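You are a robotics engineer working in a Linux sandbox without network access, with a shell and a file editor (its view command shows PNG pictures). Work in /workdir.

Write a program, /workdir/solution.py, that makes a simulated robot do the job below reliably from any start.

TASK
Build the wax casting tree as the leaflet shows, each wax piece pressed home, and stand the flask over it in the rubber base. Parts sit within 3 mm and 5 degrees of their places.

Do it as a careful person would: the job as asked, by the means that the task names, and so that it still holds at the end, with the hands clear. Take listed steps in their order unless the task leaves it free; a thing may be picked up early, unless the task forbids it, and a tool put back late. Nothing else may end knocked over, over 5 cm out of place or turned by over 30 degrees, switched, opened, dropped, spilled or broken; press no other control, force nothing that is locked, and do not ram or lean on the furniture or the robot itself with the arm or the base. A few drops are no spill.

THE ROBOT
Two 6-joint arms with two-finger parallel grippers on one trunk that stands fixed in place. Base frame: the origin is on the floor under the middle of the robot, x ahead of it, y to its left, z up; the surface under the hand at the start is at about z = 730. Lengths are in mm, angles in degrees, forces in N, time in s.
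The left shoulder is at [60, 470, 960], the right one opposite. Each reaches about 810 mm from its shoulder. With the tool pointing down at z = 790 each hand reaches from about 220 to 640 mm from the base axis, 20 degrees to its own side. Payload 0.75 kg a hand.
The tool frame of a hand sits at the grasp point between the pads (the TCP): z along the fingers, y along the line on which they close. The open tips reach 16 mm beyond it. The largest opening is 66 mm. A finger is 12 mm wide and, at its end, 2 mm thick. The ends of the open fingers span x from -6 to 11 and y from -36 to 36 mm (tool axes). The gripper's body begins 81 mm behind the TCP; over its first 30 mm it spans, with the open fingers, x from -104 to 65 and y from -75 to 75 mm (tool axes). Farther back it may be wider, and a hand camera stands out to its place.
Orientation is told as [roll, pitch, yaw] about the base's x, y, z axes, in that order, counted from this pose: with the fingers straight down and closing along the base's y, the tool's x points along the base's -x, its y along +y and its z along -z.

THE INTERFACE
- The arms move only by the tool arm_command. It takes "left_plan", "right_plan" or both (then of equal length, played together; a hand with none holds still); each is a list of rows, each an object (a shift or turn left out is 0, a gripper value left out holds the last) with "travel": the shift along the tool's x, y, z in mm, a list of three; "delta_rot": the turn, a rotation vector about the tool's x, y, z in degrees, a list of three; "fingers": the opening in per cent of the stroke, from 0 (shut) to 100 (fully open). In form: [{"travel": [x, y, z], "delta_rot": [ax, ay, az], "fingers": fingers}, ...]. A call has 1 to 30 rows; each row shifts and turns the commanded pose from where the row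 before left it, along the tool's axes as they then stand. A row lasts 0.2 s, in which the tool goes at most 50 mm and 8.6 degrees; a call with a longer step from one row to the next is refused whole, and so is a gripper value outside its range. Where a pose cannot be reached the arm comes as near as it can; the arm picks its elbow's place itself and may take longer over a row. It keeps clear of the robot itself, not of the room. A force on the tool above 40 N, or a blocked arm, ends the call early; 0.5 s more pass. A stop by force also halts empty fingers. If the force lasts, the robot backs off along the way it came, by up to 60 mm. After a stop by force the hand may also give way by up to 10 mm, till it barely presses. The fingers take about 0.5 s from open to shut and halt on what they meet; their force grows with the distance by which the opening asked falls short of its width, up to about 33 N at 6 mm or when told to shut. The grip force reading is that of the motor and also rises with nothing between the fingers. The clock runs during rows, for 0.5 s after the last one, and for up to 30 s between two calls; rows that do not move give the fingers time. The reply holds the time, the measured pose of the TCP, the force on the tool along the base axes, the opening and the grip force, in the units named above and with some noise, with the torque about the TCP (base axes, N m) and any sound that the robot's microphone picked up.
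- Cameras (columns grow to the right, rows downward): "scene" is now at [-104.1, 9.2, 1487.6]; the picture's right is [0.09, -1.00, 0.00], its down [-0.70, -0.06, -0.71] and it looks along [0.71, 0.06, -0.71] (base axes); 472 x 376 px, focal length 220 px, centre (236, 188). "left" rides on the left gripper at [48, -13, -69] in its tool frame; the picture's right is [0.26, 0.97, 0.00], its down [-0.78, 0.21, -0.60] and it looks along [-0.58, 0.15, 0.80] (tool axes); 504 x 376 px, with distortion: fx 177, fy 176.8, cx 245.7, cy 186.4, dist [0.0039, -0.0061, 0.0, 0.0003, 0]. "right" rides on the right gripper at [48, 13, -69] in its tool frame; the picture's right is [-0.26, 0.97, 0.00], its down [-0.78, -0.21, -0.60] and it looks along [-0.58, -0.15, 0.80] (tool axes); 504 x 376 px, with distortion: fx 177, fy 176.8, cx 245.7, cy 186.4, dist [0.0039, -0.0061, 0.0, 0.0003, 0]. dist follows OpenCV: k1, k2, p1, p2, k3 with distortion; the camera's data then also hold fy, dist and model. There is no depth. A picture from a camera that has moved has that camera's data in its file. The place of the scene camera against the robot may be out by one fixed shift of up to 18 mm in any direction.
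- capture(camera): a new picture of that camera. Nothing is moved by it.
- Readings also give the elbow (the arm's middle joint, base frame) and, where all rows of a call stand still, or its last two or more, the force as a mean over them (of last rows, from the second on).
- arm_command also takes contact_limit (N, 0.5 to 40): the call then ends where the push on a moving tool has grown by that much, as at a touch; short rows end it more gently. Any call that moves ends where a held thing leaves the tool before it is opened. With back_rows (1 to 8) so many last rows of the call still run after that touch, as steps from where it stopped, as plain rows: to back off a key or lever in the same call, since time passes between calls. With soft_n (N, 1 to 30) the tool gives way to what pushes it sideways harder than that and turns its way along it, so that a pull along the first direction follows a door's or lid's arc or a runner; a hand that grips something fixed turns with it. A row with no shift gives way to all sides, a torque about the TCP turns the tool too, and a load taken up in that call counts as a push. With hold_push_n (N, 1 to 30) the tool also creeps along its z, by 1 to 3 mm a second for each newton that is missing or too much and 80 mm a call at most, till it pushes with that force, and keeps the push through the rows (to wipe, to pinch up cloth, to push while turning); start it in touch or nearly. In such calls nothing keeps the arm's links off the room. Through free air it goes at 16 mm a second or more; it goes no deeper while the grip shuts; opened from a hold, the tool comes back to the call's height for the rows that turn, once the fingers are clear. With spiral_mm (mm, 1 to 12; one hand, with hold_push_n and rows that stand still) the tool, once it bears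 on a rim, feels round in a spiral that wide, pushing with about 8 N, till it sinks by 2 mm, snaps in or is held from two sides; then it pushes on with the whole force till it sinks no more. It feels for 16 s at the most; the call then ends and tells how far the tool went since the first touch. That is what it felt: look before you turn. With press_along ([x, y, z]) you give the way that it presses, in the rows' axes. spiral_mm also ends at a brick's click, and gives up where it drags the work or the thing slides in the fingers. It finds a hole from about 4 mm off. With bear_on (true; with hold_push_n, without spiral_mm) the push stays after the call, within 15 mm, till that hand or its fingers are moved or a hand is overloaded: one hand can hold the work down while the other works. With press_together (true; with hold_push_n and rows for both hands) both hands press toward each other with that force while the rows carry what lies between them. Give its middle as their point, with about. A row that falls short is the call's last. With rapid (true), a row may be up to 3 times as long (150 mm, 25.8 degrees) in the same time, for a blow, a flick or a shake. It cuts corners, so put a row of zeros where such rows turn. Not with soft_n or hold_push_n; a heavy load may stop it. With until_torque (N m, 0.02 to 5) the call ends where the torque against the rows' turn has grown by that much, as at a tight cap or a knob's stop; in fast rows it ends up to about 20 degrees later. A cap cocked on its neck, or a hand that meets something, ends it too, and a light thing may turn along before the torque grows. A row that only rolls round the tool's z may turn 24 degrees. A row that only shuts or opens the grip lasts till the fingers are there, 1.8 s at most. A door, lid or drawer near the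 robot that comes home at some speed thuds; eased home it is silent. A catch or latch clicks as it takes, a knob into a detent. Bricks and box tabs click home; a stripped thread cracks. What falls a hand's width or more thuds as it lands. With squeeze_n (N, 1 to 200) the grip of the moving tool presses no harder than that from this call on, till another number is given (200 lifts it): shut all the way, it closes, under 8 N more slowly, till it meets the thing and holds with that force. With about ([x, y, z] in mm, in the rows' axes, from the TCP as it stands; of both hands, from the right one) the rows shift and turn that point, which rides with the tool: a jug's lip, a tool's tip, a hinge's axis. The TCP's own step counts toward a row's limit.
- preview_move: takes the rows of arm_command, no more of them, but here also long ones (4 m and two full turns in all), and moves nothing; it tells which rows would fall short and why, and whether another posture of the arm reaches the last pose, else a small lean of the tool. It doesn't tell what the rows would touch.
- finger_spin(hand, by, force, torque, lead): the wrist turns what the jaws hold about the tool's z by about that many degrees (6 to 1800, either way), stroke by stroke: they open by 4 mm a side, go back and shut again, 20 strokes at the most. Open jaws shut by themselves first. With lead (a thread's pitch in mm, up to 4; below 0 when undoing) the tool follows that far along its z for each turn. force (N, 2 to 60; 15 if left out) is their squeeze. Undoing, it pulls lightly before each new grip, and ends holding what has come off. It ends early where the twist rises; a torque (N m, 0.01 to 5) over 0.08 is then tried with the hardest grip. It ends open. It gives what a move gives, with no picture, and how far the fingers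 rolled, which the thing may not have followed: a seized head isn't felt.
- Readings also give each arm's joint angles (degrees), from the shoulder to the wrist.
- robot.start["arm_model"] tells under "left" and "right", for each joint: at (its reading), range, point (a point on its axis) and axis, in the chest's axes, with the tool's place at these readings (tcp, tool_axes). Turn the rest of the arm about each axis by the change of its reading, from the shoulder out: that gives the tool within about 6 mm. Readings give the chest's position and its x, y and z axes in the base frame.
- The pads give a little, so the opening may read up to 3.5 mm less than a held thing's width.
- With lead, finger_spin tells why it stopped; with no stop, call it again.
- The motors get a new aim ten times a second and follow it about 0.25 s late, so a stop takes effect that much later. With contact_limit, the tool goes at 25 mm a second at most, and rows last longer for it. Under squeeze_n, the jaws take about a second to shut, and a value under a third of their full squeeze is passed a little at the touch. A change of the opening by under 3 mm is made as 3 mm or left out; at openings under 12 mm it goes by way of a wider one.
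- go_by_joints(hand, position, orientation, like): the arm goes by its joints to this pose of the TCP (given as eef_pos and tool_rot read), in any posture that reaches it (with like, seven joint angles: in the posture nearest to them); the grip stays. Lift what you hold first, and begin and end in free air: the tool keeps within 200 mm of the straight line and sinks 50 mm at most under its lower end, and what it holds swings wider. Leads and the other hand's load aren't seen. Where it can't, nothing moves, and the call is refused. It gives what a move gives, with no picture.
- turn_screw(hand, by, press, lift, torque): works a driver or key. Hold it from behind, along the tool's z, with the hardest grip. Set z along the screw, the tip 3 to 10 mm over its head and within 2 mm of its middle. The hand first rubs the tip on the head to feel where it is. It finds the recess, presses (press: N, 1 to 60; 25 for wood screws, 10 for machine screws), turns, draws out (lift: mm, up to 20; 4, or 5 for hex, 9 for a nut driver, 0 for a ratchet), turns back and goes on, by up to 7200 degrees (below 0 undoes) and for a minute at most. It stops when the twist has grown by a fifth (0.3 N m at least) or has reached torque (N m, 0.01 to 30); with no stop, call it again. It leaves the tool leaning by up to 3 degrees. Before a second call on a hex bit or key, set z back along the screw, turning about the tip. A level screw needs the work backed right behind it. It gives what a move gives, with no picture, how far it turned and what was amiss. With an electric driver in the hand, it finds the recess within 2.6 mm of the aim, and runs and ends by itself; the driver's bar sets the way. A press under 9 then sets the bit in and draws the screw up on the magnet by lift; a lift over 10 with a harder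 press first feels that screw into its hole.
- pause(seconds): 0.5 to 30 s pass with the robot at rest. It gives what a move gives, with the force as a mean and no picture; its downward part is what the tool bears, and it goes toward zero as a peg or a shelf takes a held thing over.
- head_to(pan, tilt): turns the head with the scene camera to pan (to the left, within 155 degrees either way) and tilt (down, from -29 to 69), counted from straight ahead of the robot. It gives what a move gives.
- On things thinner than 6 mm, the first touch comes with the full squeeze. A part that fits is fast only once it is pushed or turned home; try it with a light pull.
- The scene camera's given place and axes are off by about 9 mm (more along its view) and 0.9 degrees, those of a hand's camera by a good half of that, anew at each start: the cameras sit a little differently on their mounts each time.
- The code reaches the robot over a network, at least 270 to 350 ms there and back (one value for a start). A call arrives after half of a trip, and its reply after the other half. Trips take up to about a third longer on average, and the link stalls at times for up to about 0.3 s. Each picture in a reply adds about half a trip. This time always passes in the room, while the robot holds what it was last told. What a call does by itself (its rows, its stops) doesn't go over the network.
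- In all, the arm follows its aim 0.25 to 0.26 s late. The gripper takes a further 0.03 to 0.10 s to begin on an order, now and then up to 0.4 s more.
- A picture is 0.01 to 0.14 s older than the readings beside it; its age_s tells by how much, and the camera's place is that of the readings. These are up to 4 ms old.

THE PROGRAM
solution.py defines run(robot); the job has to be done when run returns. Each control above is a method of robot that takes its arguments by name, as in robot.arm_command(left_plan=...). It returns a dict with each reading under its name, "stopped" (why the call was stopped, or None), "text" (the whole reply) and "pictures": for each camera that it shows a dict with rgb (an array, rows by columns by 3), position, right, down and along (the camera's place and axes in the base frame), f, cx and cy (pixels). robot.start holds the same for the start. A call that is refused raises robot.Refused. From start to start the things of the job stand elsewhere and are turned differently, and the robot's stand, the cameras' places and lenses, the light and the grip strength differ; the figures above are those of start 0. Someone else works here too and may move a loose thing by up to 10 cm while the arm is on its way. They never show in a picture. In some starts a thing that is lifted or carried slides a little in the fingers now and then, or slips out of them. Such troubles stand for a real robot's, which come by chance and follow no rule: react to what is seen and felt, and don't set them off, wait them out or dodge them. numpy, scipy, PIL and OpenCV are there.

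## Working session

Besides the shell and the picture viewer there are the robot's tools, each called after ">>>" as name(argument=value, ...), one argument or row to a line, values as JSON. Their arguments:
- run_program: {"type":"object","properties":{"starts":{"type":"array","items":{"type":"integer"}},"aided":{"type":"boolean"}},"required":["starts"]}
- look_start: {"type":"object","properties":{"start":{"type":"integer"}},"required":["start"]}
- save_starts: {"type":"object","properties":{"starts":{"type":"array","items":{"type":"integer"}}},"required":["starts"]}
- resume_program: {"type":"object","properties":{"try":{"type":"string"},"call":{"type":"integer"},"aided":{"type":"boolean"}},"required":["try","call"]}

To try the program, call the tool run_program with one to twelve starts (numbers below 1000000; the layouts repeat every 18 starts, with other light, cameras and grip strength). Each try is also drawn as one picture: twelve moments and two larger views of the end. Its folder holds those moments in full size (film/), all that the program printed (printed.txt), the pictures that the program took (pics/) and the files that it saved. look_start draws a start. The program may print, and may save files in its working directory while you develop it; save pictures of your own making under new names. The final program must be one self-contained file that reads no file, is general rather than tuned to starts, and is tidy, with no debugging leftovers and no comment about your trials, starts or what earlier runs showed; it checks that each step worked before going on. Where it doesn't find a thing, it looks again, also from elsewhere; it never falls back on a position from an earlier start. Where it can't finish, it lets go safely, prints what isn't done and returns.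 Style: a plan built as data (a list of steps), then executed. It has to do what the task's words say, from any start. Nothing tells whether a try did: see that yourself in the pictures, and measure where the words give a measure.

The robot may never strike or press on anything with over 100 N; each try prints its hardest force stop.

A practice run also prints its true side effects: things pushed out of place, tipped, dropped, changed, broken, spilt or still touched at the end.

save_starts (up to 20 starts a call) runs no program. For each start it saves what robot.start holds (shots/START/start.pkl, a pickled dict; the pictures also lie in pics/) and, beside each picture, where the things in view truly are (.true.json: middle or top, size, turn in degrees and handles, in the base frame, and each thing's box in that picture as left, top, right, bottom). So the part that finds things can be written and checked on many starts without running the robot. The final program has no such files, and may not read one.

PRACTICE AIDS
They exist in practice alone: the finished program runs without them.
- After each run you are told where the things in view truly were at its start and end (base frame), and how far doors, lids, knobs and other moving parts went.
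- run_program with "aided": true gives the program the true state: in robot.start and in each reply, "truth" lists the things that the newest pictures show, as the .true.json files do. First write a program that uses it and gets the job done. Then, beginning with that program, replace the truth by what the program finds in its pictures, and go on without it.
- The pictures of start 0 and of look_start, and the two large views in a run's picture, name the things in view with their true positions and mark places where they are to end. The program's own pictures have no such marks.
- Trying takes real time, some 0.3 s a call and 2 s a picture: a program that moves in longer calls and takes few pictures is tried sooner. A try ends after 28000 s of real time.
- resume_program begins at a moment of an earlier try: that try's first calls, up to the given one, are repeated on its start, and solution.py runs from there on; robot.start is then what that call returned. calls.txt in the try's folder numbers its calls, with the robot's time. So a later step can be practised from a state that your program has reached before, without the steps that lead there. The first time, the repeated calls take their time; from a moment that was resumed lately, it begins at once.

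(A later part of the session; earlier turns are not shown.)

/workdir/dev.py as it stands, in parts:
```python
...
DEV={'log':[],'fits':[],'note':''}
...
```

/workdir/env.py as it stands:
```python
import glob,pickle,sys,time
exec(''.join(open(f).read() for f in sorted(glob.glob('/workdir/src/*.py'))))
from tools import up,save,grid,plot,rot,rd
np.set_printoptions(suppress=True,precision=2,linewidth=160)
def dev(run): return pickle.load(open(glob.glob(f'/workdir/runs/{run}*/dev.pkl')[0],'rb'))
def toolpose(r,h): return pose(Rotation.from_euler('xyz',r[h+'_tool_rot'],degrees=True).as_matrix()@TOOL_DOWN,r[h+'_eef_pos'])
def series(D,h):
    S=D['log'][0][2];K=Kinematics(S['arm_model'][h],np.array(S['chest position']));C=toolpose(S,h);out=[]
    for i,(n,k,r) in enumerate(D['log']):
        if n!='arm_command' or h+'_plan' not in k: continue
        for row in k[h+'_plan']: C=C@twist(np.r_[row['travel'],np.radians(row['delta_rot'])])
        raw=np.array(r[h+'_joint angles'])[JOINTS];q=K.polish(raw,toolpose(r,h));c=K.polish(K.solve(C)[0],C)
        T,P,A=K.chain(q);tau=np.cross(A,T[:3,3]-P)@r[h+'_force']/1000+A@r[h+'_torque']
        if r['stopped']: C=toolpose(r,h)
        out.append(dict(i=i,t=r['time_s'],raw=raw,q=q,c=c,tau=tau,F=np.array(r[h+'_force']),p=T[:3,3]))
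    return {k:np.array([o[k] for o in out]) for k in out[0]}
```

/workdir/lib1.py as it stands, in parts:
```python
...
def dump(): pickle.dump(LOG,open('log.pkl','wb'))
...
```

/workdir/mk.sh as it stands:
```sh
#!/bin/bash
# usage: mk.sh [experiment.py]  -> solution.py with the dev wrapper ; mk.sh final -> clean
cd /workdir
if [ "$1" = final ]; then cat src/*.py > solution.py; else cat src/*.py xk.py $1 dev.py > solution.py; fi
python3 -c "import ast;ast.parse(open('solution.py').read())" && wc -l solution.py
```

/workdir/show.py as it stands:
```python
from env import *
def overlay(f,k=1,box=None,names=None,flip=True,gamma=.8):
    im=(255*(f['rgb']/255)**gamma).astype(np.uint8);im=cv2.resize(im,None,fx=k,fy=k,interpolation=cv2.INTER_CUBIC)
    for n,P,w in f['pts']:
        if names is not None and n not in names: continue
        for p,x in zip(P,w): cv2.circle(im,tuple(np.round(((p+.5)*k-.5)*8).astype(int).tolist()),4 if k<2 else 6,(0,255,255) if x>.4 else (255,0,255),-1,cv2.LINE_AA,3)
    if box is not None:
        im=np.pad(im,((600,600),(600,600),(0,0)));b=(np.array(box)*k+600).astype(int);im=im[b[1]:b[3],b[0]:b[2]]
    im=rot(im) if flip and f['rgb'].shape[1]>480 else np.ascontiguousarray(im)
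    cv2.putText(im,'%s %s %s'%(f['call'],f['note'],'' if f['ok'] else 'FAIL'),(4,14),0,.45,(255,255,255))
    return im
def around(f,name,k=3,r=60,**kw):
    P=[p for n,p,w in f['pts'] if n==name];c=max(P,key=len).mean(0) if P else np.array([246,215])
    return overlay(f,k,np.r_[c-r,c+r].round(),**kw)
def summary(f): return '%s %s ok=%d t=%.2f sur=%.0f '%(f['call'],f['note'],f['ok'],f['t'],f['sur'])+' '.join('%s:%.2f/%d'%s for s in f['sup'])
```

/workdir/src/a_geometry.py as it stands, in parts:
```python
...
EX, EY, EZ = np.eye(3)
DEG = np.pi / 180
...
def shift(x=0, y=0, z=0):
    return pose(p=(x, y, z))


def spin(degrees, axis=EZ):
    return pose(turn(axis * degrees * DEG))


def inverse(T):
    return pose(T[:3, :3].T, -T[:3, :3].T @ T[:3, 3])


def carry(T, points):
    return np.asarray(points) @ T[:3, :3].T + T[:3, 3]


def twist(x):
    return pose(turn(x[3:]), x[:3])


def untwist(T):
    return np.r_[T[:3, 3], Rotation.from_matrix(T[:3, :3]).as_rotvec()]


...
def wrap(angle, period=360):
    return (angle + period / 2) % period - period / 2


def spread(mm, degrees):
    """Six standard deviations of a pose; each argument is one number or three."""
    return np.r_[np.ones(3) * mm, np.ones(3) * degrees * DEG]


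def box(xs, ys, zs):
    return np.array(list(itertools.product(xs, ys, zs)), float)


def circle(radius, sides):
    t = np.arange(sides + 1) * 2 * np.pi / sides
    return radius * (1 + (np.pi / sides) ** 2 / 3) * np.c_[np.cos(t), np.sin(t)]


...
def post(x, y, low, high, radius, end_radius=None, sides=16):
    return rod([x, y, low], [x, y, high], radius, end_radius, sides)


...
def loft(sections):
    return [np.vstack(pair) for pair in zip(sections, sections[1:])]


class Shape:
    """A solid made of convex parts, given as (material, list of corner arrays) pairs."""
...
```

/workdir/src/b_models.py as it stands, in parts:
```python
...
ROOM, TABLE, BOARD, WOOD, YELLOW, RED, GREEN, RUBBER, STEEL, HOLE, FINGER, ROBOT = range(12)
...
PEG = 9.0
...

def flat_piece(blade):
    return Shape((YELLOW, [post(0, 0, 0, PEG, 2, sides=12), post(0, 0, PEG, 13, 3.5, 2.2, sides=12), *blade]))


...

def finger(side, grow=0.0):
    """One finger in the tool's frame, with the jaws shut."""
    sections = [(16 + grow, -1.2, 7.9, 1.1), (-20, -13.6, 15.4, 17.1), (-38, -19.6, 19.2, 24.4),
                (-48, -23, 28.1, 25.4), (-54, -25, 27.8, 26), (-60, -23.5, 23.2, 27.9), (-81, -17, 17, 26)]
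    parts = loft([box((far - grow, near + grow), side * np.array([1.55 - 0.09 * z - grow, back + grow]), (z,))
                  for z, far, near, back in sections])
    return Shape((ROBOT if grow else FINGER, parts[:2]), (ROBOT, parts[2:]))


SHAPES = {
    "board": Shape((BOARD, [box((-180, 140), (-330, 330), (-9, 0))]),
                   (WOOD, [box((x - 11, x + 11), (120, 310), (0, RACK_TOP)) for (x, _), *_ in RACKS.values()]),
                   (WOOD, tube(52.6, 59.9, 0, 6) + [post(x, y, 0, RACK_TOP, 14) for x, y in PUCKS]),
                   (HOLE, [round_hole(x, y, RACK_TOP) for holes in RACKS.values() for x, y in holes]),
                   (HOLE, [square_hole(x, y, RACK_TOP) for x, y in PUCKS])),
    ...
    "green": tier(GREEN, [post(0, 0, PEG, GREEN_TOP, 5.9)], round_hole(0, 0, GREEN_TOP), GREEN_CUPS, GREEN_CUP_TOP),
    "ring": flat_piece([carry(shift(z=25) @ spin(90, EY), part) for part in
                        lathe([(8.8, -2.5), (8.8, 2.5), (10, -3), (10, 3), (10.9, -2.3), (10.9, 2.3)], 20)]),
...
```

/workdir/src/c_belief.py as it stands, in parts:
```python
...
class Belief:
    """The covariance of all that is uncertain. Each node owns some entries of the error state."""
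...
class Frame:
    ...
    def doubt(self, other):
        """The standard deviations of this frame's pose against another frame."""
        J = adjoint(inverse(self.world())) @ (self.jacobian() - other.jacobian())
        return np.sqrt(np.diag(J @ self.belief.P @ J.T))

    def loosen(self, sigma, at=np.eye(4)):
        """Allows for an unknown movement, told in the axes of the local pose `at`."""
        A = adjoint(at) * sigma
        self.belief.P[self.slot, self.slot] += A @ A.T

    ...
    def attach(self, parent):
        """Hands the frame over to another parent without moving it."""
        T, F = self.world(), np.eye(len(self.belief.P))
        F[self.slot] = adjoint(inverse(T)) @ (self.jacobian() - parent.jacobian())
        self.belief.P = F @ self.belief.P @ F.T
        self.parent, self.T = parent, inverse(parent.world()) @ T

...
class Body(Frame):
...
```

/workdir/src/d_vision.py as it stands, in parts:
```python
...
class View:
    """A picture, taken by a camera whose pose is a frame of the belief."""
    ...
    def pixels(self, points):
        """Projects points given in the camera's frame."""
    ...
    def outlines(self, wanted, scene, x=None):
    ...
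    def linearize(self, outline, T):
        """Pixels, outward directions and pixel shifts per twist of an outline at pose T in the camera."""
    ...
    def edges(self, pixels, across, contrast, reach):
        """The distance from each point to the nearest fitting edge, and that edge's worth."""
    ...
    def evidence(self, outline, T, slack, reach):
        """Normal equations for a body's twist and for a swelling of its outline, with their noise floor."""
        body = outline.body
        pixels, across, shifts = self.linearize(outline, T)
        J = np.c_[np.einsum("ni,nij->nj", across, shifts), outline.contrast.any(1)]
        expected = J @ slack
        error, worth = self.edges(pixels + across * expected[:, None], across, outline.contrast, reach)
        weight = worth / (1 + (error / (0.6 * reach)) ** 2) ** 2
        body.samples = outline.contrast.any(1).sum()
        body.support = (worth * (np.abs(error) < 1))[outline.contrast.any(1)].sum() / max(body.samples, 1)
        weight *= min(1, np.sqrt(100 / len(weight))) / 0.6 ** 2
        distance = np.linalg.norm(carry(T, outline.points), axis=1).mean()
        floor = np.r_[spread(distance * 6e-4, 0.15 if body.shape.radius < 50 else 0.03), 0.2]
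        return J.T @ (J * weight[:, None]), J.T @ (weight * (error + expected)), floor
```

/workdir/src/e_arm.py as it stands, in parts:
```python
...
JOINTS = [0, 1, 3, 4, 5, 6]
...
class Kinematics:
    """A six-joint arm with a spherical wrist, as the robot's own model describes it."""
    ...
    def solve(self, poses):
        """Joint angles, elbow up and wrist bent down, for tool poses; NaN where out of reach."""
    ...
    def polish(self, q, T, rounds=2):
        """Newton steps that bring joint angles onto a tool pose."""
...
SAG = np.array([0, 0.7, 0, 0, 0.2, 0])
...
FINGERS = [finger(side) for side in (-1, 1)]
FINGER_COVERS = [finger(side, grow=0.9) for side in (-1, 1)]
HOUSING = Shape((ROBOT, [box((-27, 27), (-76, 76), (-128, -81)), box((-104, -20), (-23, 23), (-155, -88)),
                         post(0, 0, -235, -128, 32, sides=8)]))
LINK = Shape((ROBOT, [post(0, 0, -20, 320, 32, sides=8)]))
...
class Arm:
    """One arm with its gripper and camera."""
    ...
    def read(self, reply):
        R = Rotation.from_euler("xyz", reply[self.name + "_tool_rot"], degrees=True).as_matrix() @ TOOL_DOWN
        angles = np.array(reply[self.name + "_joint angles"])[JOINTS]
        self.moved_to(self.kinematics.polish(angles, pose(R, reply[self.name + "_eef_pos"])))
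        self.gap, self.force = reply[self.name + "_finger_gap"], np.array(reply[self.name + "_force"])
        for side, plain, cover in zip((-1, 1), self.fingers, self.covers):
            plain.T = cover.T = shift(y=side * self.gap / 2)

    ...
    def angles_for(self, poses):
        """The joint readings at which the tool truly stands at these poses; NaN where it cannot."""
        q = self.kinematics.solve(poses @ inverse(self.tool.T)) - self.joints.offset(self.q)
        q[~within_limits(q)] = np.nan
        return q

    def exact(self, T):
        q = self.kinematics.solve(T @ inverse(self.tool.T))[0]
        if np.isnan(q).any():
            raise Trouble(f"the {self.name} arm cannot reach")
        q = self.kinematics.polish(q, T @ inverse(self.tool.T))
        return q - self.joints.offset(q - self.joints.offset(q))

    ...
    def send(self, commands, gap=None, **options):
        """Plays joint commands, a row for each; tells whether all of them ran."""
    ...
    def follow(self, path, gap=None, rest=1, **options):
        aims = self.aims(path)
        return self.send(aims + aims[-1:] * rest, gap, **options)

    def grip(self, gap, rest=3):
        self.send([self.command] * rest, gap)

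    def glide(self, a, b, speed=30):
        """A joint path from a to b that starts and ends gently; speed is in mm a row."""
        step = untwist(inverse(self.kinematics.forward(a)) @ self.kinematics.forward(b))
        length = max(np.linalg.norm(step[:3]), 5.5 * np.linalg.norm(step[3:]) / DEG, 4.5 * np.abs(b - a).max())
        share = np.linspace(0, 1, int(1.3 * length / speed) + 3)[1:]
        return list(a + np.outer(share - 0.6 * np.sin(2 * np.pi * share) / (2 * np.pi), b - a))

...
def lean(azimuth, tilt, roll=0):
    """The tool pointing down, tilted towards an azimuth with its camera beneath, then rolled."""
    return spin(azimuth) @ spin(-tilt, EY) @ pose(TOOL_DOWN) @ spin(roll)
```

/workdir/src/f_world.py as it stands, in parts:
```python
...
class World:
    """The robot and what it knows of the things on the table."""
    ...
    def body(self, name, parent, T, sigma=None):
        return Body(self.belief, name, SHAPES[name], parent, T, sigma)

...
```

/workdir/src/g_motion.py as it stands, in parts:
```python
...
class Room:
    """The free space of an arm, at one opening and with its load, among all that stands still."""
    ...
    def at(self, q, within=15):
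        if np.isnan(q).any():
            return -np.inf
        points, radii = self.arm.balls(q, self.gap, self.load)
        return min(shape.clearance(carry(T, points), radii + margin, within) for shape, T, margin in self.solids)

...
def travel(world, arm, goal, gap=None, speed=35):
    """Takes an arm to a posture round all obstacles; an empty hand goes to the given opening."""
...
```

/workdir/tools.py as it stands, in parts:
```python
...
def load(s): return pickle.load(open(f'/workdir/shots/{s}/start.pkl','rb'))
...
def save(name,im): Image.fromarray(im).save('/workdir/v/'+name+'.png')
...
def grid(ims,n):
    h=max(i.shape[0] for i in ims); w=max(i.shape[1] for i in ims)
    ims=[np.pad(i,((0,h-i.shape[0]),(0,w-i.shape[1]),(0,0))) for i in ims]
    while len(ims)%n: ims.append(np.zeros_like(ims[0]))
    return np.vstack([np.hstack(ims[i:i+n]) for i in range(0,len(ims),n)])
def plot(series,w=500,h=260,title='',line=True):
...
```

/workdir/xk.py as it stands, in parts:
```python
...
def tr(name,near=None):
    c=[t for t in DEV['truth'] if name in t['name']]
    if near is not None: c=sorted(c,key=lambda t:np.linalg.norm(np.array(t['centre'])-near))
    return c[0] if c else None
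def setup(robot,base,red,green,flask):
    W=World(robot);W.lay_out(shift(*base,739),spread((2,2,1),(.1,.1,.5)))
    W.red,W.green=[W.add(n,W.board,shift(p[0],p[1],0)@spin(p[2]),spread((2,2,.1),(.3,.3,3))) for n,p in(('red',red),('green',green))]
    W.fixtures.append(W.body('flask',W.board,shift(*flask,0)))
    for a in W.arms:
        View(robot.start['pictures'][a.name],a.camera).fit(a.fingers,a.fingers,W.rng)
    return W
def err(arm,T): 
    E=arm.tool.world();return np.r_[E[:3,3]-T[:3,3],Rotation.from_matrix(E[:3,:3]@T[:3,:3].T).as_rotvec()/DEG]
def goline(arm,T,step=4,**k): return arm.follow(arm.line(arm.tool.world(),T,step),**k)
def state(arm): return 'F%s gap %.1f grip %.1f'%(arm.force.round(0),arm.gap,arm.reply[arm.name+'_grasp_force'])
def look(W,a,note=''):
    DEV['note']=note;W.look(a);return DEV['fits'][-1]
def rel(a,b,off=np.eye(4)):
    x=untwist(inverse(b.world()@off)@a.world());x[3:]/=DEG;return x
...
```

View /workdir/v/a.png

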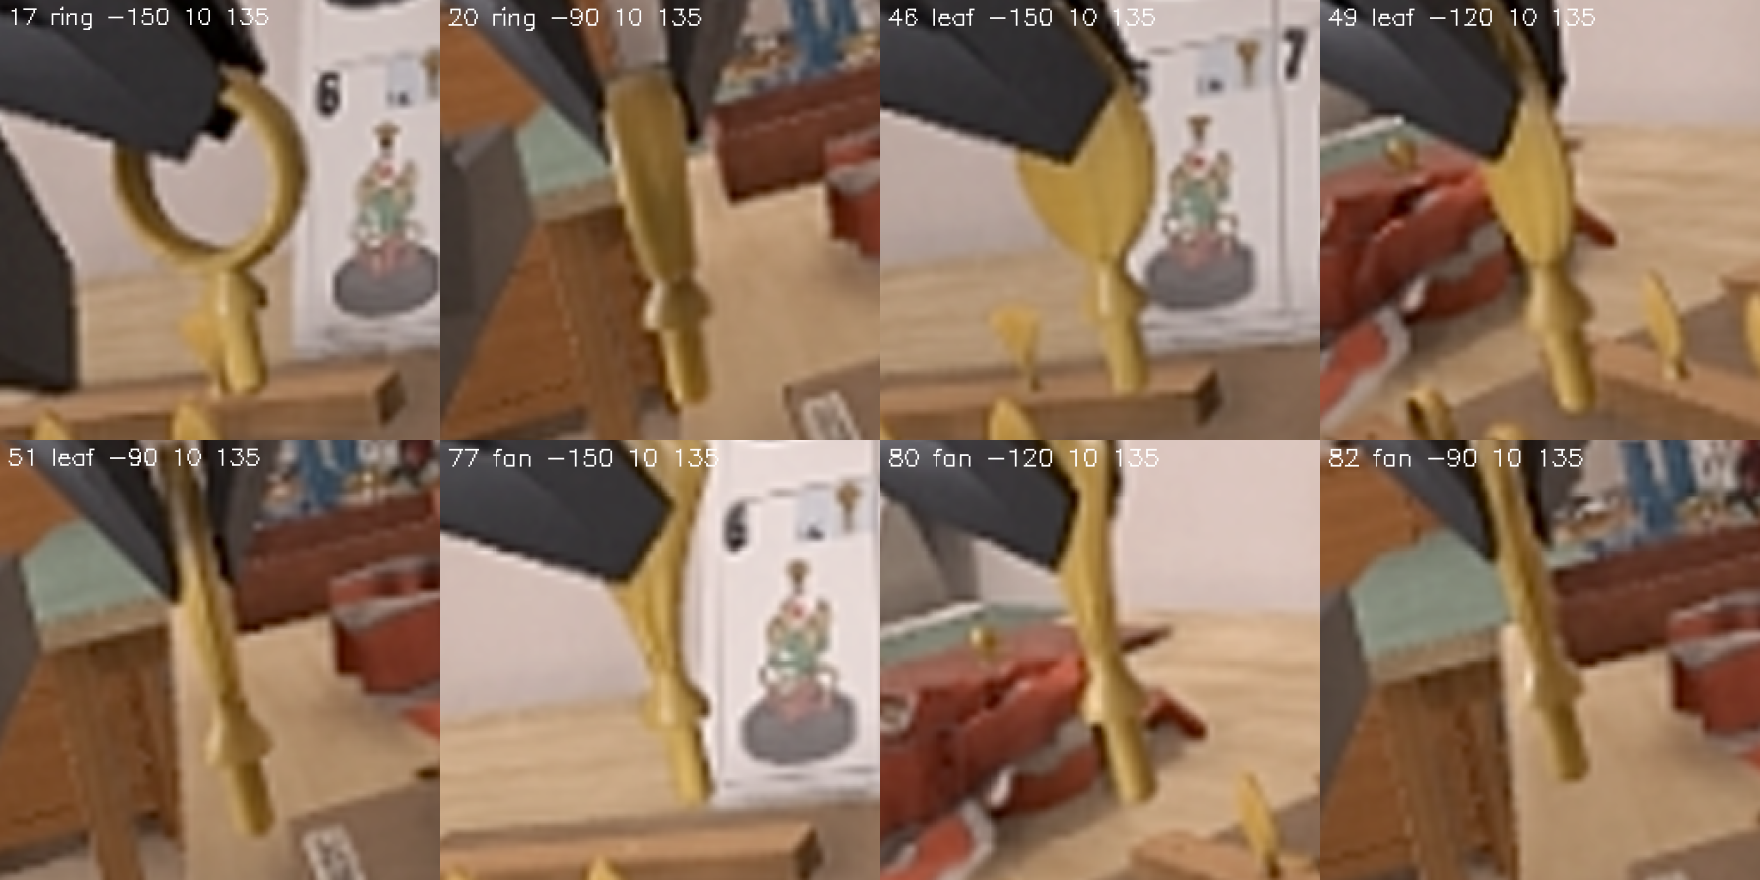

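```bash
cd /workdir; export OMP_NUM_THREADS=1 OPENBLAS_NUM_THREADS=1; cat > sf.py <<'E'
# shape fitting with the final View class
from show import *
class Cam:
    def __init__(s,T): s.T=T
    def world(s,x=None): return s.T
def mkview(f):
    v=View(dict(rgb=f['rgb'],**f['lens']),Cam(f['cam']));v.f=f;return v
def lens_of(D):
    for f in D['fits']:
        pics=D['log'][f['call']][2]['pictures'];p=[p for p in pics.values() if np.array_equal(p['rgb'],f['rgb'])][0]
        f['lens']={k:p[k] for k in('f','fy','cx','cy','dist') if k in p}
    return D['fits']
def scene_of(f):
    B=Belief();out=[];k=0
    for n,T in f['poses']:
        if n=='finger': sh=FINGER_COVERS[k%2];k+=1
        else: sh={'housing':HOUSING,'link':LINK}.get(n) or SHAPES[n]
        out.append(Body(B,n,sh,None,T.copy()))
    return out
def fit_shape(items,make,D,free,reaches=(3,2.5,2,1.5,1.5,1.5),prior=spread(1,2),damp=3.):
    "items: (view,scene,body)"
    D=dict(D);D0=dict(D)
    for v,sc,b in items: b.T0=b.T.copy()
    for reach in reaches:
        sh=make(D);dC=[(make({**D,k:D[k]+.01}).corners-sh.corners)/.01 for k in free];n=len(free)
        H=np.eye(n)*damp;g=-damp*np.array([D[k]-D0[k] for k in free]);keep=[]
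        from scipy.spatial import cKDTree
        E=sh.edges;tree=cKDTree(sh.corners+1e-4*np.repeat(np.arange(len(sh.parts)),[len(p) for p in sh.parts])[:,None]*0)
        ia,ib=tree.query(E[:,:3])[1],tree.query(E[:,3:6])[1]
        for v,sc,b in items:
            b.shape=sh;o=v.outlines([b],sc)
            if not o: continue
            o=o[0];P,m,S=v.linearize(o,inverse(v.camera.T)@b.T);e,w=v.edges(P,m,o.contrast,reach)
            b.support=(w*(abs(e)<1)).mean();b.rms=np.sqrt((w*e*e).sum()/w.sum());w=w/(1+(e/(.6*reach))**2)**2/.6**2
            J=np.einsum('ni,nij->nj',m,S);d=E[:,3:6]-E[:,:3];t=np.clip(((o.points[:,None]-E[:,:3])*d).sum(2)/(d*d).sum(1),0,1)
            k=np.linalg.norm(E[:,:3]+t[...,None]*d-o.points[:,None],axis=2).argmin(1);t=t[np.arange(len(k)),k][:,None]
            Js=np.stack([(J[:,:3]*(c[ia[k]]*(1-t)+c[ib[k]]*t)).sum(1) for c in dC],1)
            J=np.c_[J,np.ones(len(J))];pr=np.r_[prior,.1]**-2
            A=J.T@(J*w[:,None])+np.diag(pr);bb=J.T@(w*e)-pr*np.r_[untwist(inverse(b.T0)@b.T),0];C=Js.T@(J*w[:,None]);Ai=np.linalg.inv(A)
            H+=Js.T@(Js*w[:,None])-C@Ai@C.T;g+=Js.T@(w*e)-C@Ai@bb;keep.append((b,Ai,bb,C))
        s=np.linalg.solve(H,g)*(reach!=reaches[0])
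        for k,x in zip(free,s): D[k]+=x
        for b,Ai,bb,C in keep: b.T=b.T@twist((Ai@(bb-C.T@s))[:6])
    sd=np.sqrt(np.diag(np.linalg.inv(H)))
    print(' '.join('%s=%.2f(%.2f)'%(k,D[k],x) for k,x in zip(free,sd)));print(' '.join('%.2f/%.2f'%(b.support,b.rms) for _,_,b in items if hasattr(b,'rms')))
    for v,sc,b in items: b.shape=make(D)
    return D
def crop(v,sc,b,size=300,mm=24,bodies=None):
    c=carry(inverse(v.camera.T)@b.T,b.shape.middle);u=v.pixels(c);r=int(177*mm/c[2]);pts=[]
    for o in v.outlines(bodies or [b],sc):
        P,m,_=v.linearize(o,inverse(v.camera.T)@o.body.T);e,w=v.edges(P,m,o.contrast,1.5);pts.append((b.name,P,w*(abs(e)<1)))
    k=max(2,round(size/2/r));return cv2.resize(overlay({**v.f,'pts':pts},k,np.r_[u-r,u+r].round()),(size,size),interpolation=cv2.INTER_AREA)
E
cat > t15.py <<'E'
from sf import *
F=lens_of(dev('012'))
def stem(d): return [post(0,0,d['pz'],PEG,d['pr'],sides=12),post(0,0,PEG,d['c1'],d['cr'],sides=12),post(0,0,d['c1'],d['c2'],d['cr'],d['nr'],sides=12)]
def ring(d):
    t=np.linspace(0,2*np.pi,21);S=[]
    for a in t:
        k=(1+np.sin(a))/2;w=d['w0']+(d['w1']-d['w0'])*k;ri=d['ri'];ro=d['ro']+d['dro']*k
        S.append(np.array([[s*ww,r*np.cos(a),d['zc']+r*np.sin(a)] for r,ww in((ri,w*d['ki']/5),((ri+ro)/2,w),(ro,w*d['ko']/5)) for s in(-1,1)]))
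    return Shape((YELLOW,stem(d)+loft(S)))
def plate(Z):
    def f(d):
        S=[]
        for i,z in enumerate(Z):
            z=z+(d['dz'] if i==len(Z)-1 else 0);w=d['w%d'%i]
            S.append(np.vstack([box((-d['t'],d['t']),(-w,w),(z,)),box((-d['rib'],d['rib']),(0,),(z,))]))
        return Shape((YELLOW,stem(d)+loft(S)))
    return f
ZL=(13,16,20,25,30,35,39,42);ZF=(13,18,24,30,35,38,40)
C=dict(pz=0,pr=2,c1=10,cr=3.5,c2=14,nr=1.8)
ims=[]
for name,make,D in [('ring',ring,dict(C,zc=25,ri=8.8,ro=11,dro=0,w0=2.2,w1=3.5,ki=4,ko=3.5)),('leaf',plate(ZL),dict(C,t=1,rib=1.9,dz=0,**{'w%d'%i:w for i,w in enumerate((1.5,3.8,6.8,8.5,7.7,6,3.3,.3))})),('fan',plate(ZF),dict(C,t=1.2,rib=1.9,dz=0,**{'w%d'%i:w for i,w in enumerate((1.6,2.8,4.8,8.3,11.2,8.9,2.1))}))]:
    items=[];i0=[i for i,f in enumerate(F) if f['note'].startswith(name)]
    for i in [i0[0]-1]+i0+[i0[-1]+1]:
        sc=scene_of(F[i]);items.append((mkview(F[i]),sc,[b for b in sc if b.name==name][0]))
    for i,f in enumerate(F[:i0[0]]):
        if f['note'] in('far','hover','at'):
            sc=scene_of(f);v=mkview(f)
            for b in [b for b in sc if b.name==name]:
                c=carry(inverse(f['cam'])@b.T,b.shape.middle)
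                if np.linalg.norm(c)<165 and c[2]>40 and (name!='ring' or i<6) and v.outlines([b],sc): items.append((v,sc,b))
    print(name,len(items));D=fit_shape(items,make,D,[k for k in D if k not in('zc','pz')])
    ims+=[crop(*it) for it in (items*2)[:12:1] ][:6]
save('a',grid(ims,6))
E
python3 t15.py
```

```text
ring 8
pr=1.80(0.10) c1=9.16(0.14) cr=3.58(0.09) c2=13.91(0.54) nr=1.60(0.31) ri=9.53(0.16) ro=11.28(0.16) dro=-0.42(0.23) w0=2.01(0.08) w1=3.87(0.07) ki=3.33(0.40) ko=3.24(0.30)
0.64/0.67 0.90/0.50 0.67/0.75 0.78/0.63 0.71/0.64 0.54/0.86 0.66/0.89 0.61/0.86
leaf 11
pr=1.99(0.07) c1=9.01(0.11) cr=3.63(0.06) c2=13.95(0.54) nr=1.67(0.26) t=1.89(0.04) rib=2.08(0.04) dz=1.28(0.19) w0=1.24(0.29) w1=3.14(0.18) w2=5.93(0.15) w3=7.50(0.16) w4=7.16(0.20) w5=5.55(0.21) w6=3.14(0.21) w7=0.50(0.33)
0.76/0.43 0.90/0.59 0.64/0.87 0.63/0.94 0.86/0.42 0.83/0.52 0.82/0.61 0.76/0.74 0.72/0.71 0.84/0.52 0.67/0.70
fan 7
pr=2.08(0.08) c1=9.05(0.14) cr=3.61(0.09) c2=14.02(0.55) nr=1.85(0.25) t=1.98(0.04) rib=1.94(0.08) dz=0.69(0.25) w0=2.24(0.35) w1=2.53(0.31) w2=4.68(0.45) w3=8.36(0.55) w4=11.08(0.48) w5=8.62(0.46) w6=2.25(0.56)
0.68/0.45 0.50/0.86 0.41/1.00 0.42/0.96 0.87/0.37 0.86/0.60 0.83/0.31
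```

View /workdir/v/a.png

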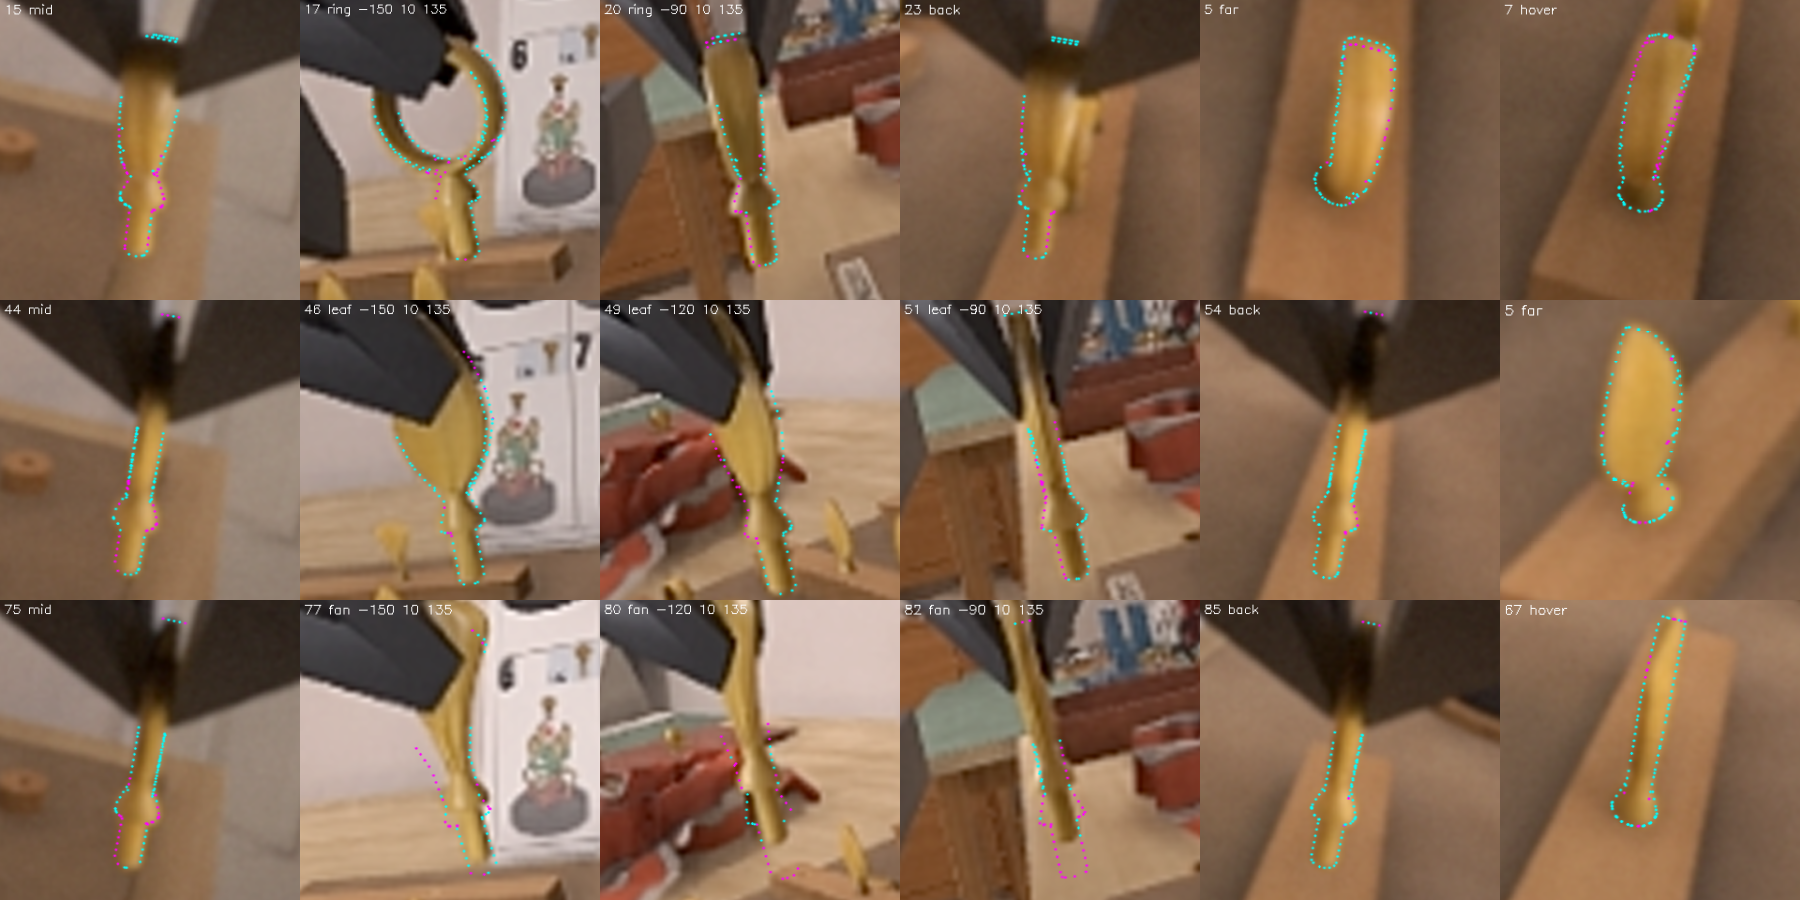

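```bash
cd /workdir; export OMP_NUM_THREADS=1 OPENBLAS_NUM_THREADS=1; python3 - <<'E'
p='src/b_models.py';s=open(p).read()
a=s.index("def flat_piece");b=s.index("def finger")
s=s[:a]+'''def flat_piece(sections):
    stem = [post(0, 0, 0, PEG, 2, sides=12), post(0, 0, PEG, 14, 3.6, 1.7, sides=12)]
    return Shape((YELLOW, stem + loft(sections)))


def blade(widths):
    return flat_piece([box((-1.9, 1.9), (-width, width), (z,)) for z, width in widths])


def band():
    return flat_piece([np.array([[side * share * (2.85 + 0.85 * z), radius * y, 25 + radius * z] for side in (-1, 1)
                                 for radius, share in ((9.3, 0.7), (10.2, 1), (11.05, 0.65))]) for y, z in circle(1, 20)])


'''+s[b:]
a=s.index('    "ring": flat_piece');b=s.index('    "flask"')
s=s[:a]+'''    "ring": band(),
    "leaf": blade([(13, 1.3), (16, 3.1), (20, 6), (25, 7.7), (30, 7.3), (35, 5.6), (39, 3.1), (42.7, 0.4)]),
    "fan": blade([(13, 1.8), (18, 2.5), (24, 4.7), (30, 8.3), (35, 11.1), (38, 8.7), (40.4, 2.2)]),
'''+s[b:]
open(p,'w').write(s)
E
cat > t16.py <<'E'
from env import *
D=dev('010');h='left'
R=[r for n,k,r in D['log'] if h+'_eef_pos' in r][1:];t=np.array([r['time_s'] for r in R])
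S=D['log'][0][2];K=Kinematics(S['arm_model'][h],np.array(S['chest position']))
P=np.array([r[h+'_eef_pos'] for r in R]);Rr=np.array([r[h+'_tool_rot'] for r in R]);F=np.array([r.get(h+'_mean force',r[h+'_force']) for r in R]);Tq=np.array([r[h+'_torque'] for r in R])
Q=np.array([K.polish(np.array(r[h+'_joint angles'])[JOINTS],toolpose(r,h)) for r in R])
ims=[plot([(t,P[:,i]-P[0,i]) for i in range(3)],800,300,'pos rgb=x z y'),plot([(t,F[:,i]) for i in range(3)],800,300,'F'),plot([(t,Q[:,i]-Q[0,i]) for i in range(3)],800,300,'q012'),plot([(t,Q[:,i]-Q[0,i]) for i in range(3,6)],800,300,'q345'),plot([(t,Tq[:,i]) for i in range(3)],800,300,'torque')]
save('a',grid(ims,2))
print([ (n,k) for n,k,r in D['log']][55]); print(R[60][h+'_eef_pos'],R[60][h+'_joint angles'],R[60][h+'_tool_rot'])
p=[r['pictures'][h] for n,k,r in dev('012')['log'] if n=='capture' and h in r['pictures']][0];print({k:v for k,v in p.items() if k!='rgb'})
E
python3 t16.py
```

```text
('arm_command', {'left_plan': [{'travel': [0.20320080352621517, 0.2883200578261267, -0.20233511269987048], 'delta_rot': [-0.02832172461844275, 0.00013787543697080904, -0.02824643172157709]}]})
[471.8, 58.0, 895.1] [33.4, 35.8, 0.0, 80.2, 51.4, 48.8, -86.8] [0.0, -44.8, -90.1]
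{'position': array([348.4, 241.5, 927.6]), 'right': array([ 0.59,  0.8 , -0.09]), 'down': array([ 0.49, -0.27,  0.83]), 'along': array([ 0.64, -0.53, -0.55]), 'f': 177.0, 'cx': 245.7, 'cy': 186.4, 'fy': 176.8, 'dist': array([ 0.  , -0.01,  0.  ,  0.  ,  0.  ]), 'model': 'radial', 'age_s': 0.139}
```

View /workdir/v/a.png

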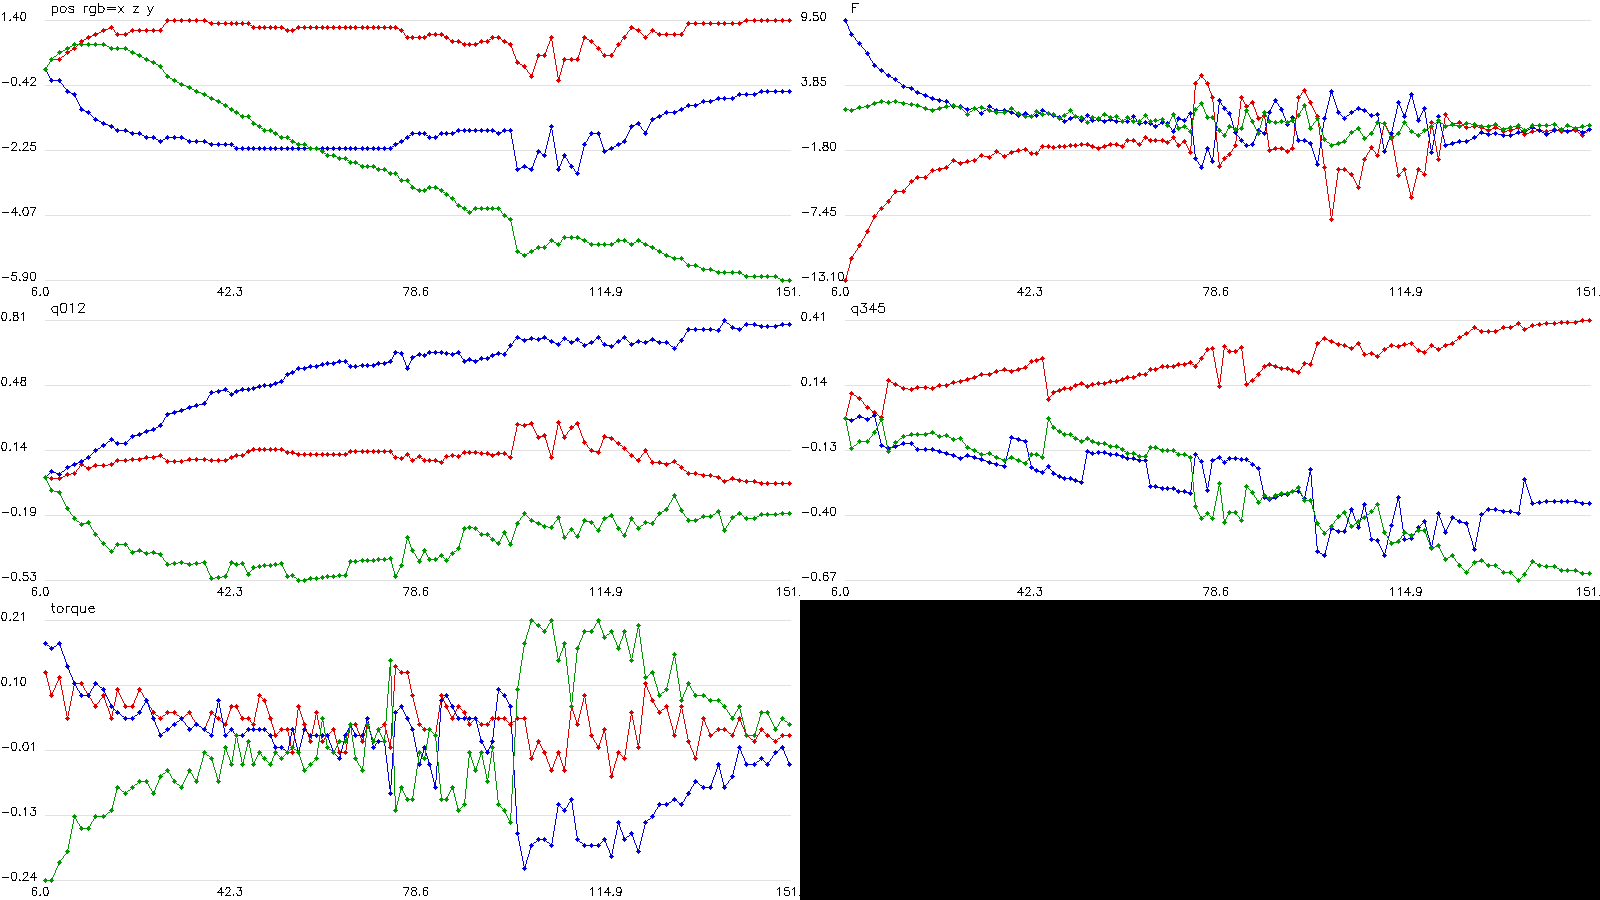

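```bash
cd /workdir; mkdir -p st; cat >> xk.py <<'E'
import pickle
def _named():
    g=globals();d={'class:'+k:v for k,v in g.items() if isinstance(v,type) and v.__module__==World.__module__}
    d.update({'shape:'+k:v for k,v in SHAPES.items()});d.update({'f%d'%i:v for i,v in enumerate(FINGERS+FINGER_COVERS+[HOUSING,LINK])});return d
def stash(W,name):
    ids={id(v):k for k,v in _named().items()};ids[id(W.robot)]='robot'
    class P(pickle.Pickler):
        def persistent_id(s,o): return ids.get(id(o))
    with open('/workdir/st/%s.pkl'%name,'wb') as f: P(f).dump(W)
    print('stash',name,'at call',len(DEV['log'])-1+DEV.get('base',0))
def unstash(robot,name):
    d={**_named(),'robot':robot}
    class U(pickle.Unpickler):
        def persistent_load(s,k): return d[k]
    return U(open('/workdir/st/%s.pkl'%name,'rb')).load()
def spiral(arm,mm=3,push=15,rows=3):
    down=arm.tool.world()[:3,:3].T@-EZ
    arm.reply=arm.robot.arm_command(**{arm.name+'_plan':[{}]*rows},hold_push_n=push,spiral_mm=mm,press_along=down.tolist());arm.read(arm.reply);arm.command=arm.q.copy()
def observer(W,obs,point,want,dist=(130,150,175,200)):
    room=Room(W,obs,obs.gap);C=[]
    for az in range(-180,180,15):
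        for el in(20,30,40):
            for d in dist:
                s=np.array([np.cos(az*DEG)*np.cos(el*DEG),np.sin(az*DEG)*np.cos(el*DEG),np.sin(el*DEG)])
                for t in(10,25,40):
                    for da in(-25,0,25):
                        T=lean(az+180+da,t);T[:3,3]=point+d*s-T[:3,:3]@obs.camera.T[:3,3];C.append((abs(wrap(az-want))+d*.5+el*.3+abs(da)*.2,T))
    C.sort(key=lambda c:c[0]);Q=obs.angles_for(np.array([c[1] for c in C]))
    for q,c in zip(Q,C):
        if room.at(q)>12: return q
E
cat > x4.py <<'E'
def run(robot):
    W=setup(robot,(470,-30),(-137,29,-168),(-19,-321,-56),(-6,-177));L,R=W.arms
    for T in (shift(380,-280,930)@lean(30,10),shift(330,-130,860)@lean(50,25)):
        travel(W,R,R.exact(T));look(W,R,'far')
    travel(W,R,R.exact(shift(280,-230,930)@lean(50,25)))
    for T in (shift(400,200,880)@lean(-50,20),shift(330,70,830)@lean(-70,30)):
        travel(W,L,L.exact(T));look(W,L,'far')
    p=W.red
    G=spin(180)@shift(0,0,39)@lean(-70,30)@shift(-3,0,-11)
    goal=lambda h=0:shift(z=h)@p.world()@G
    travel(W,L,L.exact(goal(25)),gap=30);look(W,L,'hover')
    goline(L,goal());look(W,L,'at');print(err(L,goal()))
    L.grip(0,4);print(state(L));p.loosen(spread(.5,2),shift(z=39));look(W,L,'shut');print(tr('red'))
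    p.attach(L.tool);L.held=p;p.loosen(spread(.5,1.5),shift(z=39))
    goline(L,shift(z=30)@L.tool.world());look(W,L,'up');print(tr('red'),rel(p,L.tool,inverse(G)))
    hole=shift(z=13)@spin(180)
    goal=lambda h=0:shift(z=h)@W.base.world()@hole@inverse(p.T)
    travel(W,L,L.exact(goal(25)));look(W,L,'back')
    travel(W,R,observer(W,R,W.base.position+[0,0,25],-160));look(W,R,'obs')
    for h in(15,13):
        goline(L,goal(h));look(W,L,'h');look(W,R,'obs');print(rel(p,W.base,hole),p.doubt(W.base)[:3])
    stash(W,'red_hover')
    spiral(L);p.loosen(spread(.5,2),shift(z=39));look(W,L,'sp');look(W,R,'obs');print(rel(p,W.base,hole),state(L),tr('red'),tr('base'))
E
./mk.sh x4.py
```

```text
1058 solution.py
```

>>> run_program(
  starts=[12],
  aided=true,
)

```text
start 12: the program ran to its end; ended at 83 s after 30 calls; force stops 0; side effects: wax lower is still touched; picture: runs/013_start12/film.png
truly, at the start (base frame, mm): steel casting flask middle [464.0, -207.0, 809.0], turned 14.0 degrees; red wax tier middle [333.0, -1.0, 762.0], turned -168.0 degrees; green wax tier middle [451.0, -351.0, 766.0], turned -56.0 degrees; beeswax ring middle [360.0, 260.0, 762.0], turned -90.0 degrees; beeswax ring middle [360.0, 210.0, 762.0], turned -90.0 degrees; beeswax ring middle [360.0, 160.0, 762.0], turned -90.0 degrees; beeswax ring middle [360.0, 110.0, 762.0], turned -90.0 degrees; beeswax leaf middle [450.0, 260.0, 765.0], turned -90.0 degrees; beeswax leaf middle [450.0, 210.0, 765.0], turned -90.0 degrees; beeswax leaf middle [450.0, 160.0, 765.0], turned -90.0 degrees; beeswax leaf middle [450.0, 110.0, 765.0], turned -90.0 degrees; rubber sprue base middle [470.0, -30.0, 750.0], turned -90.0 degrees; casting kit board middle [450.0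, -30.0, 741.0], turned -90.0 degrees; striped cloth middle [465.0, 463.0, 757.0], its own corners [[564.0, 511.0, 748.0], [596.0, 466.0, 744.0], [375.0, 345.0, 730.0], [369.0, 514.0, 730.0]], 29% lying open
truly, at the end (base frame, mm): steel casting flask middle [464.0, -207.0, 809.0], turned 14.0 degrees; red wax tier middle [476.0, -38.0, 783.0], turned -179.0 degrees; green wax tier middle [451.0, -351.0, 766.0], turned -56.0 degrees; beeswax ring middle [360.0, 160.0, 762.0], turned -90.0 degrees; beeswax ring middle [360.0, 110.0, 762.0], turned -90.0 degrees; beeswax leaf middle [450.0, 260.0, 765.0], turned -90.0 degrees; beeswax leaf middle [450.0, 210.0, 765.0], turned -90.0 degrees; beeswax leaf middle [450.0, 160.0, 765.0], turned -90.0 degrees; beeswax leaf middle [450.0, 110.0, 765.0], turned -90.0 degrees; rubber sprue base middle [470.0, -30.0, 750.0], turned -90.0 degrees; casting kit board middle [450.0, -30.0, 741.0], turned -90.0 degrees; casting tree leaflet middle [728.0, -30.0, 863.0], turned -90.0 degrees
[ 3.06  0.46 -1.16  0.13 -0.55 -0.05]
F[ 1. -1.  6.] gap 12.2 grip 22.5
{'name': 'red wax tier', 'centre': [335.0, 0.0, 762.0], 'size': [64.0, 64.0, 46.0], 'yaw': -168.0, 'tilt': 1, 'foot_top_z': [738.0, 786.0]}
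{'name': 'red wax tier', 'centre': [337.0, 1.0, 793.0], 'size': [64.0, 64.0, 46.0], 'yaw': -168.0, 'tilt': 1, 'foot_top_z': [770.0, 816.0]} [ 1.97 -0.96  2.04  0.55 -1.93 -0.22]
[-2.07 -0.36 13.09 -0.47  0.28 -0.21] [0.11 0.12 0.12]
[-1.    1.53 13.23 -0.06  0.47 -0.08] [0.1  0.1  0.11]
stash red_hover at call 27
  ! call 28 None ['the left tool went since the first touch: [0.1, 1.6, -3.7]']
[-8.07 10.97  8.02  7.14  4.23  0.03] F[-12.  12.  13.] gap 12.2 grip 23.1 {'name': 'red wax tier', 'centre': [476.0, -38.0, 783.0], 'size': [64.0, 64.0, 46.0], 'yaw': -179.0, 'tilt': 6, 'foot_top_z': [756.0, 810.0]} {'name': 'rubber sprue base', 'centre': [470.0, -30.0, 750.0], 'size': [104.0, 104.0, 22.0], 'yaw': -90.0, 'tilt': 0, 'foot_top_z': [739.0, 761.0]}
```

```bash
cd /workdir; cat > x5.py <<'E'
def run(robot):
    B=Belief();L=Arm(robot,'left',B)
    T=shift(470,0,880)@lean(-90,45);q=L.exact(T)
    L.follow(L.glide(L.q,q),gap=5)
    L.send([L.q-SAG])
    c=L.command.copy()
    for i in range(4): robot.pause(seconds=30)
    L.send([c]*3)
    for i in range(30): L.send([c+[0,0,.015*(i+1),0,0,0]]*3)
    for i in range(30): L.send([c+[0,0,.45-.015*(i+1),0,0,0]]*3)
    robot.pause(seconds=30)
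    rng=np.random.default_rng(0)
    for i in range(40):
        d=rng.choice([-1,0,1],6)*[.12,.7,.25,.25,.25,.25]
        L.send([c+d]*3);L.send([c-d]*3)
    for j in range(6):
        for s in(1,1,1,1,0,-1,-1,-1,-1,-1,-1,0,1,1):
            c=c+np.eye(6)[j]*s*(1.2 if j==1 else .6);L.send([c]*4)
E
./mk.sh x5.py; python3 -c "
import json;print(open('start0/pics/000_left.json').read())"
```

```text
1053 solution.py
{"position": [386.6, 378.1, 1060.7], "right": [-0.257, 0.9664, 0.0024], "down": [0.7822, 0.2065, 0.5878], "along": [0.5675, 0.1528, -0.809], "f": 177.0, "cx": 245.7, "cy": 186.4, "fy": 176.8, "dist": [0.0039, -0.0061, 0.0, 0.0003, 0], "model": "radial", "age_s": 0.022}
```

>>> run_program(
  starts=[12],
  aided=true,
)

```text
start 12: the program ran to its end; ended at 522 s after 232 calls; force stops 0; side effects: none; picture: runs/014_start12/film.png
truly, at the start (base frame, mm): steel casting flask middle [464.0, -207.0, 809.0], turned 14.0 degrees; red wax tier middle [333.0, -1.0, 762.0], turned -168.0 degrees; green wax tier middle [451.0, -351.0, 766.0], turned -56.0 degrees; beeswax ring middle [360.0, 260.0, 762.0], turned -90.0 degrees; beeswax ring middle [360.0, 210.0, 762.0], turned -90.0 degrees; beeswax ring middle [360.0, 160.0, 762.0], turned -90.0 degrees; beeswax ring middle [360.0, 110.0, 762.0], turned -90.0 degrees; beeswax leaf middle [450.0, 260.0, 765.0], turned -90.0 degrees; beeswax leaf middle [450.0, 210.0, 765.0], turned -90.0 degrees; beeswax leaf middle [450.0, 160.0, 765.0], turned -90.0 degrees; beeswax leaf middle [450.0, 110.0, 765.0], turned -90.0 degrees; rubber sprue base middle [470.0, -30.0, 750.0], turned -90.0 degrees; casting kit board middle [450.0, -30.0, 741.0], turned -90.0 degrees; striped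 cloth middle [465.0, 463.0, 757.0], its own corners [[564.0, 511.0, 748.0], [596.0, 466.0, 744.0], [375.0, 345.0, 730.0], [369.0, 514.0, 730.0]], 29% lying open
truly, at the end (base frame, mm): steel casting flask middle [464.0, -207.0, 809.0], turned 14.0 degrees; red wax tier middle [333.0, -1.0, 762.0], turned -168.0 degrees; green wax tier middle [451.0, -351.0, 766.0], turned -56.0 degrees; beeswax ring middle [360.0, 260.0, 762.0], turned -90.0 degrees; beeswax ring middle [360.0, 210.0, 762.0], turned -90.0 degrees; beeswax ring middle [360.0, 160.0, 762.0], turned -90.0 degrees; beeswax ring middle [360.0, 110.0, 762.0], turned -90.0 degrees; beeswax leaf middle [450.0, 260.0, 765.0], turned -90.0 degrees; beeswax leaf middle [450.0, 210.0, 765.0], turned -90.0 degrees; beeswax leaf middle [450.0, 160.0, 765.0], turned -90.0 degrees; beeswax leaf middle [450.0, 110.0, 765.0], turned -90.0 degrees; rubber sprue base middle [470.0, -30.0, 750.0], turned -90.0 degrees; casting kit board middle [450.0, -30.0, 741.0], turned -90.0 degrees; casting tree leaflet middle [728.0, -30.0, 863.0], turned -90.0 degrees
```

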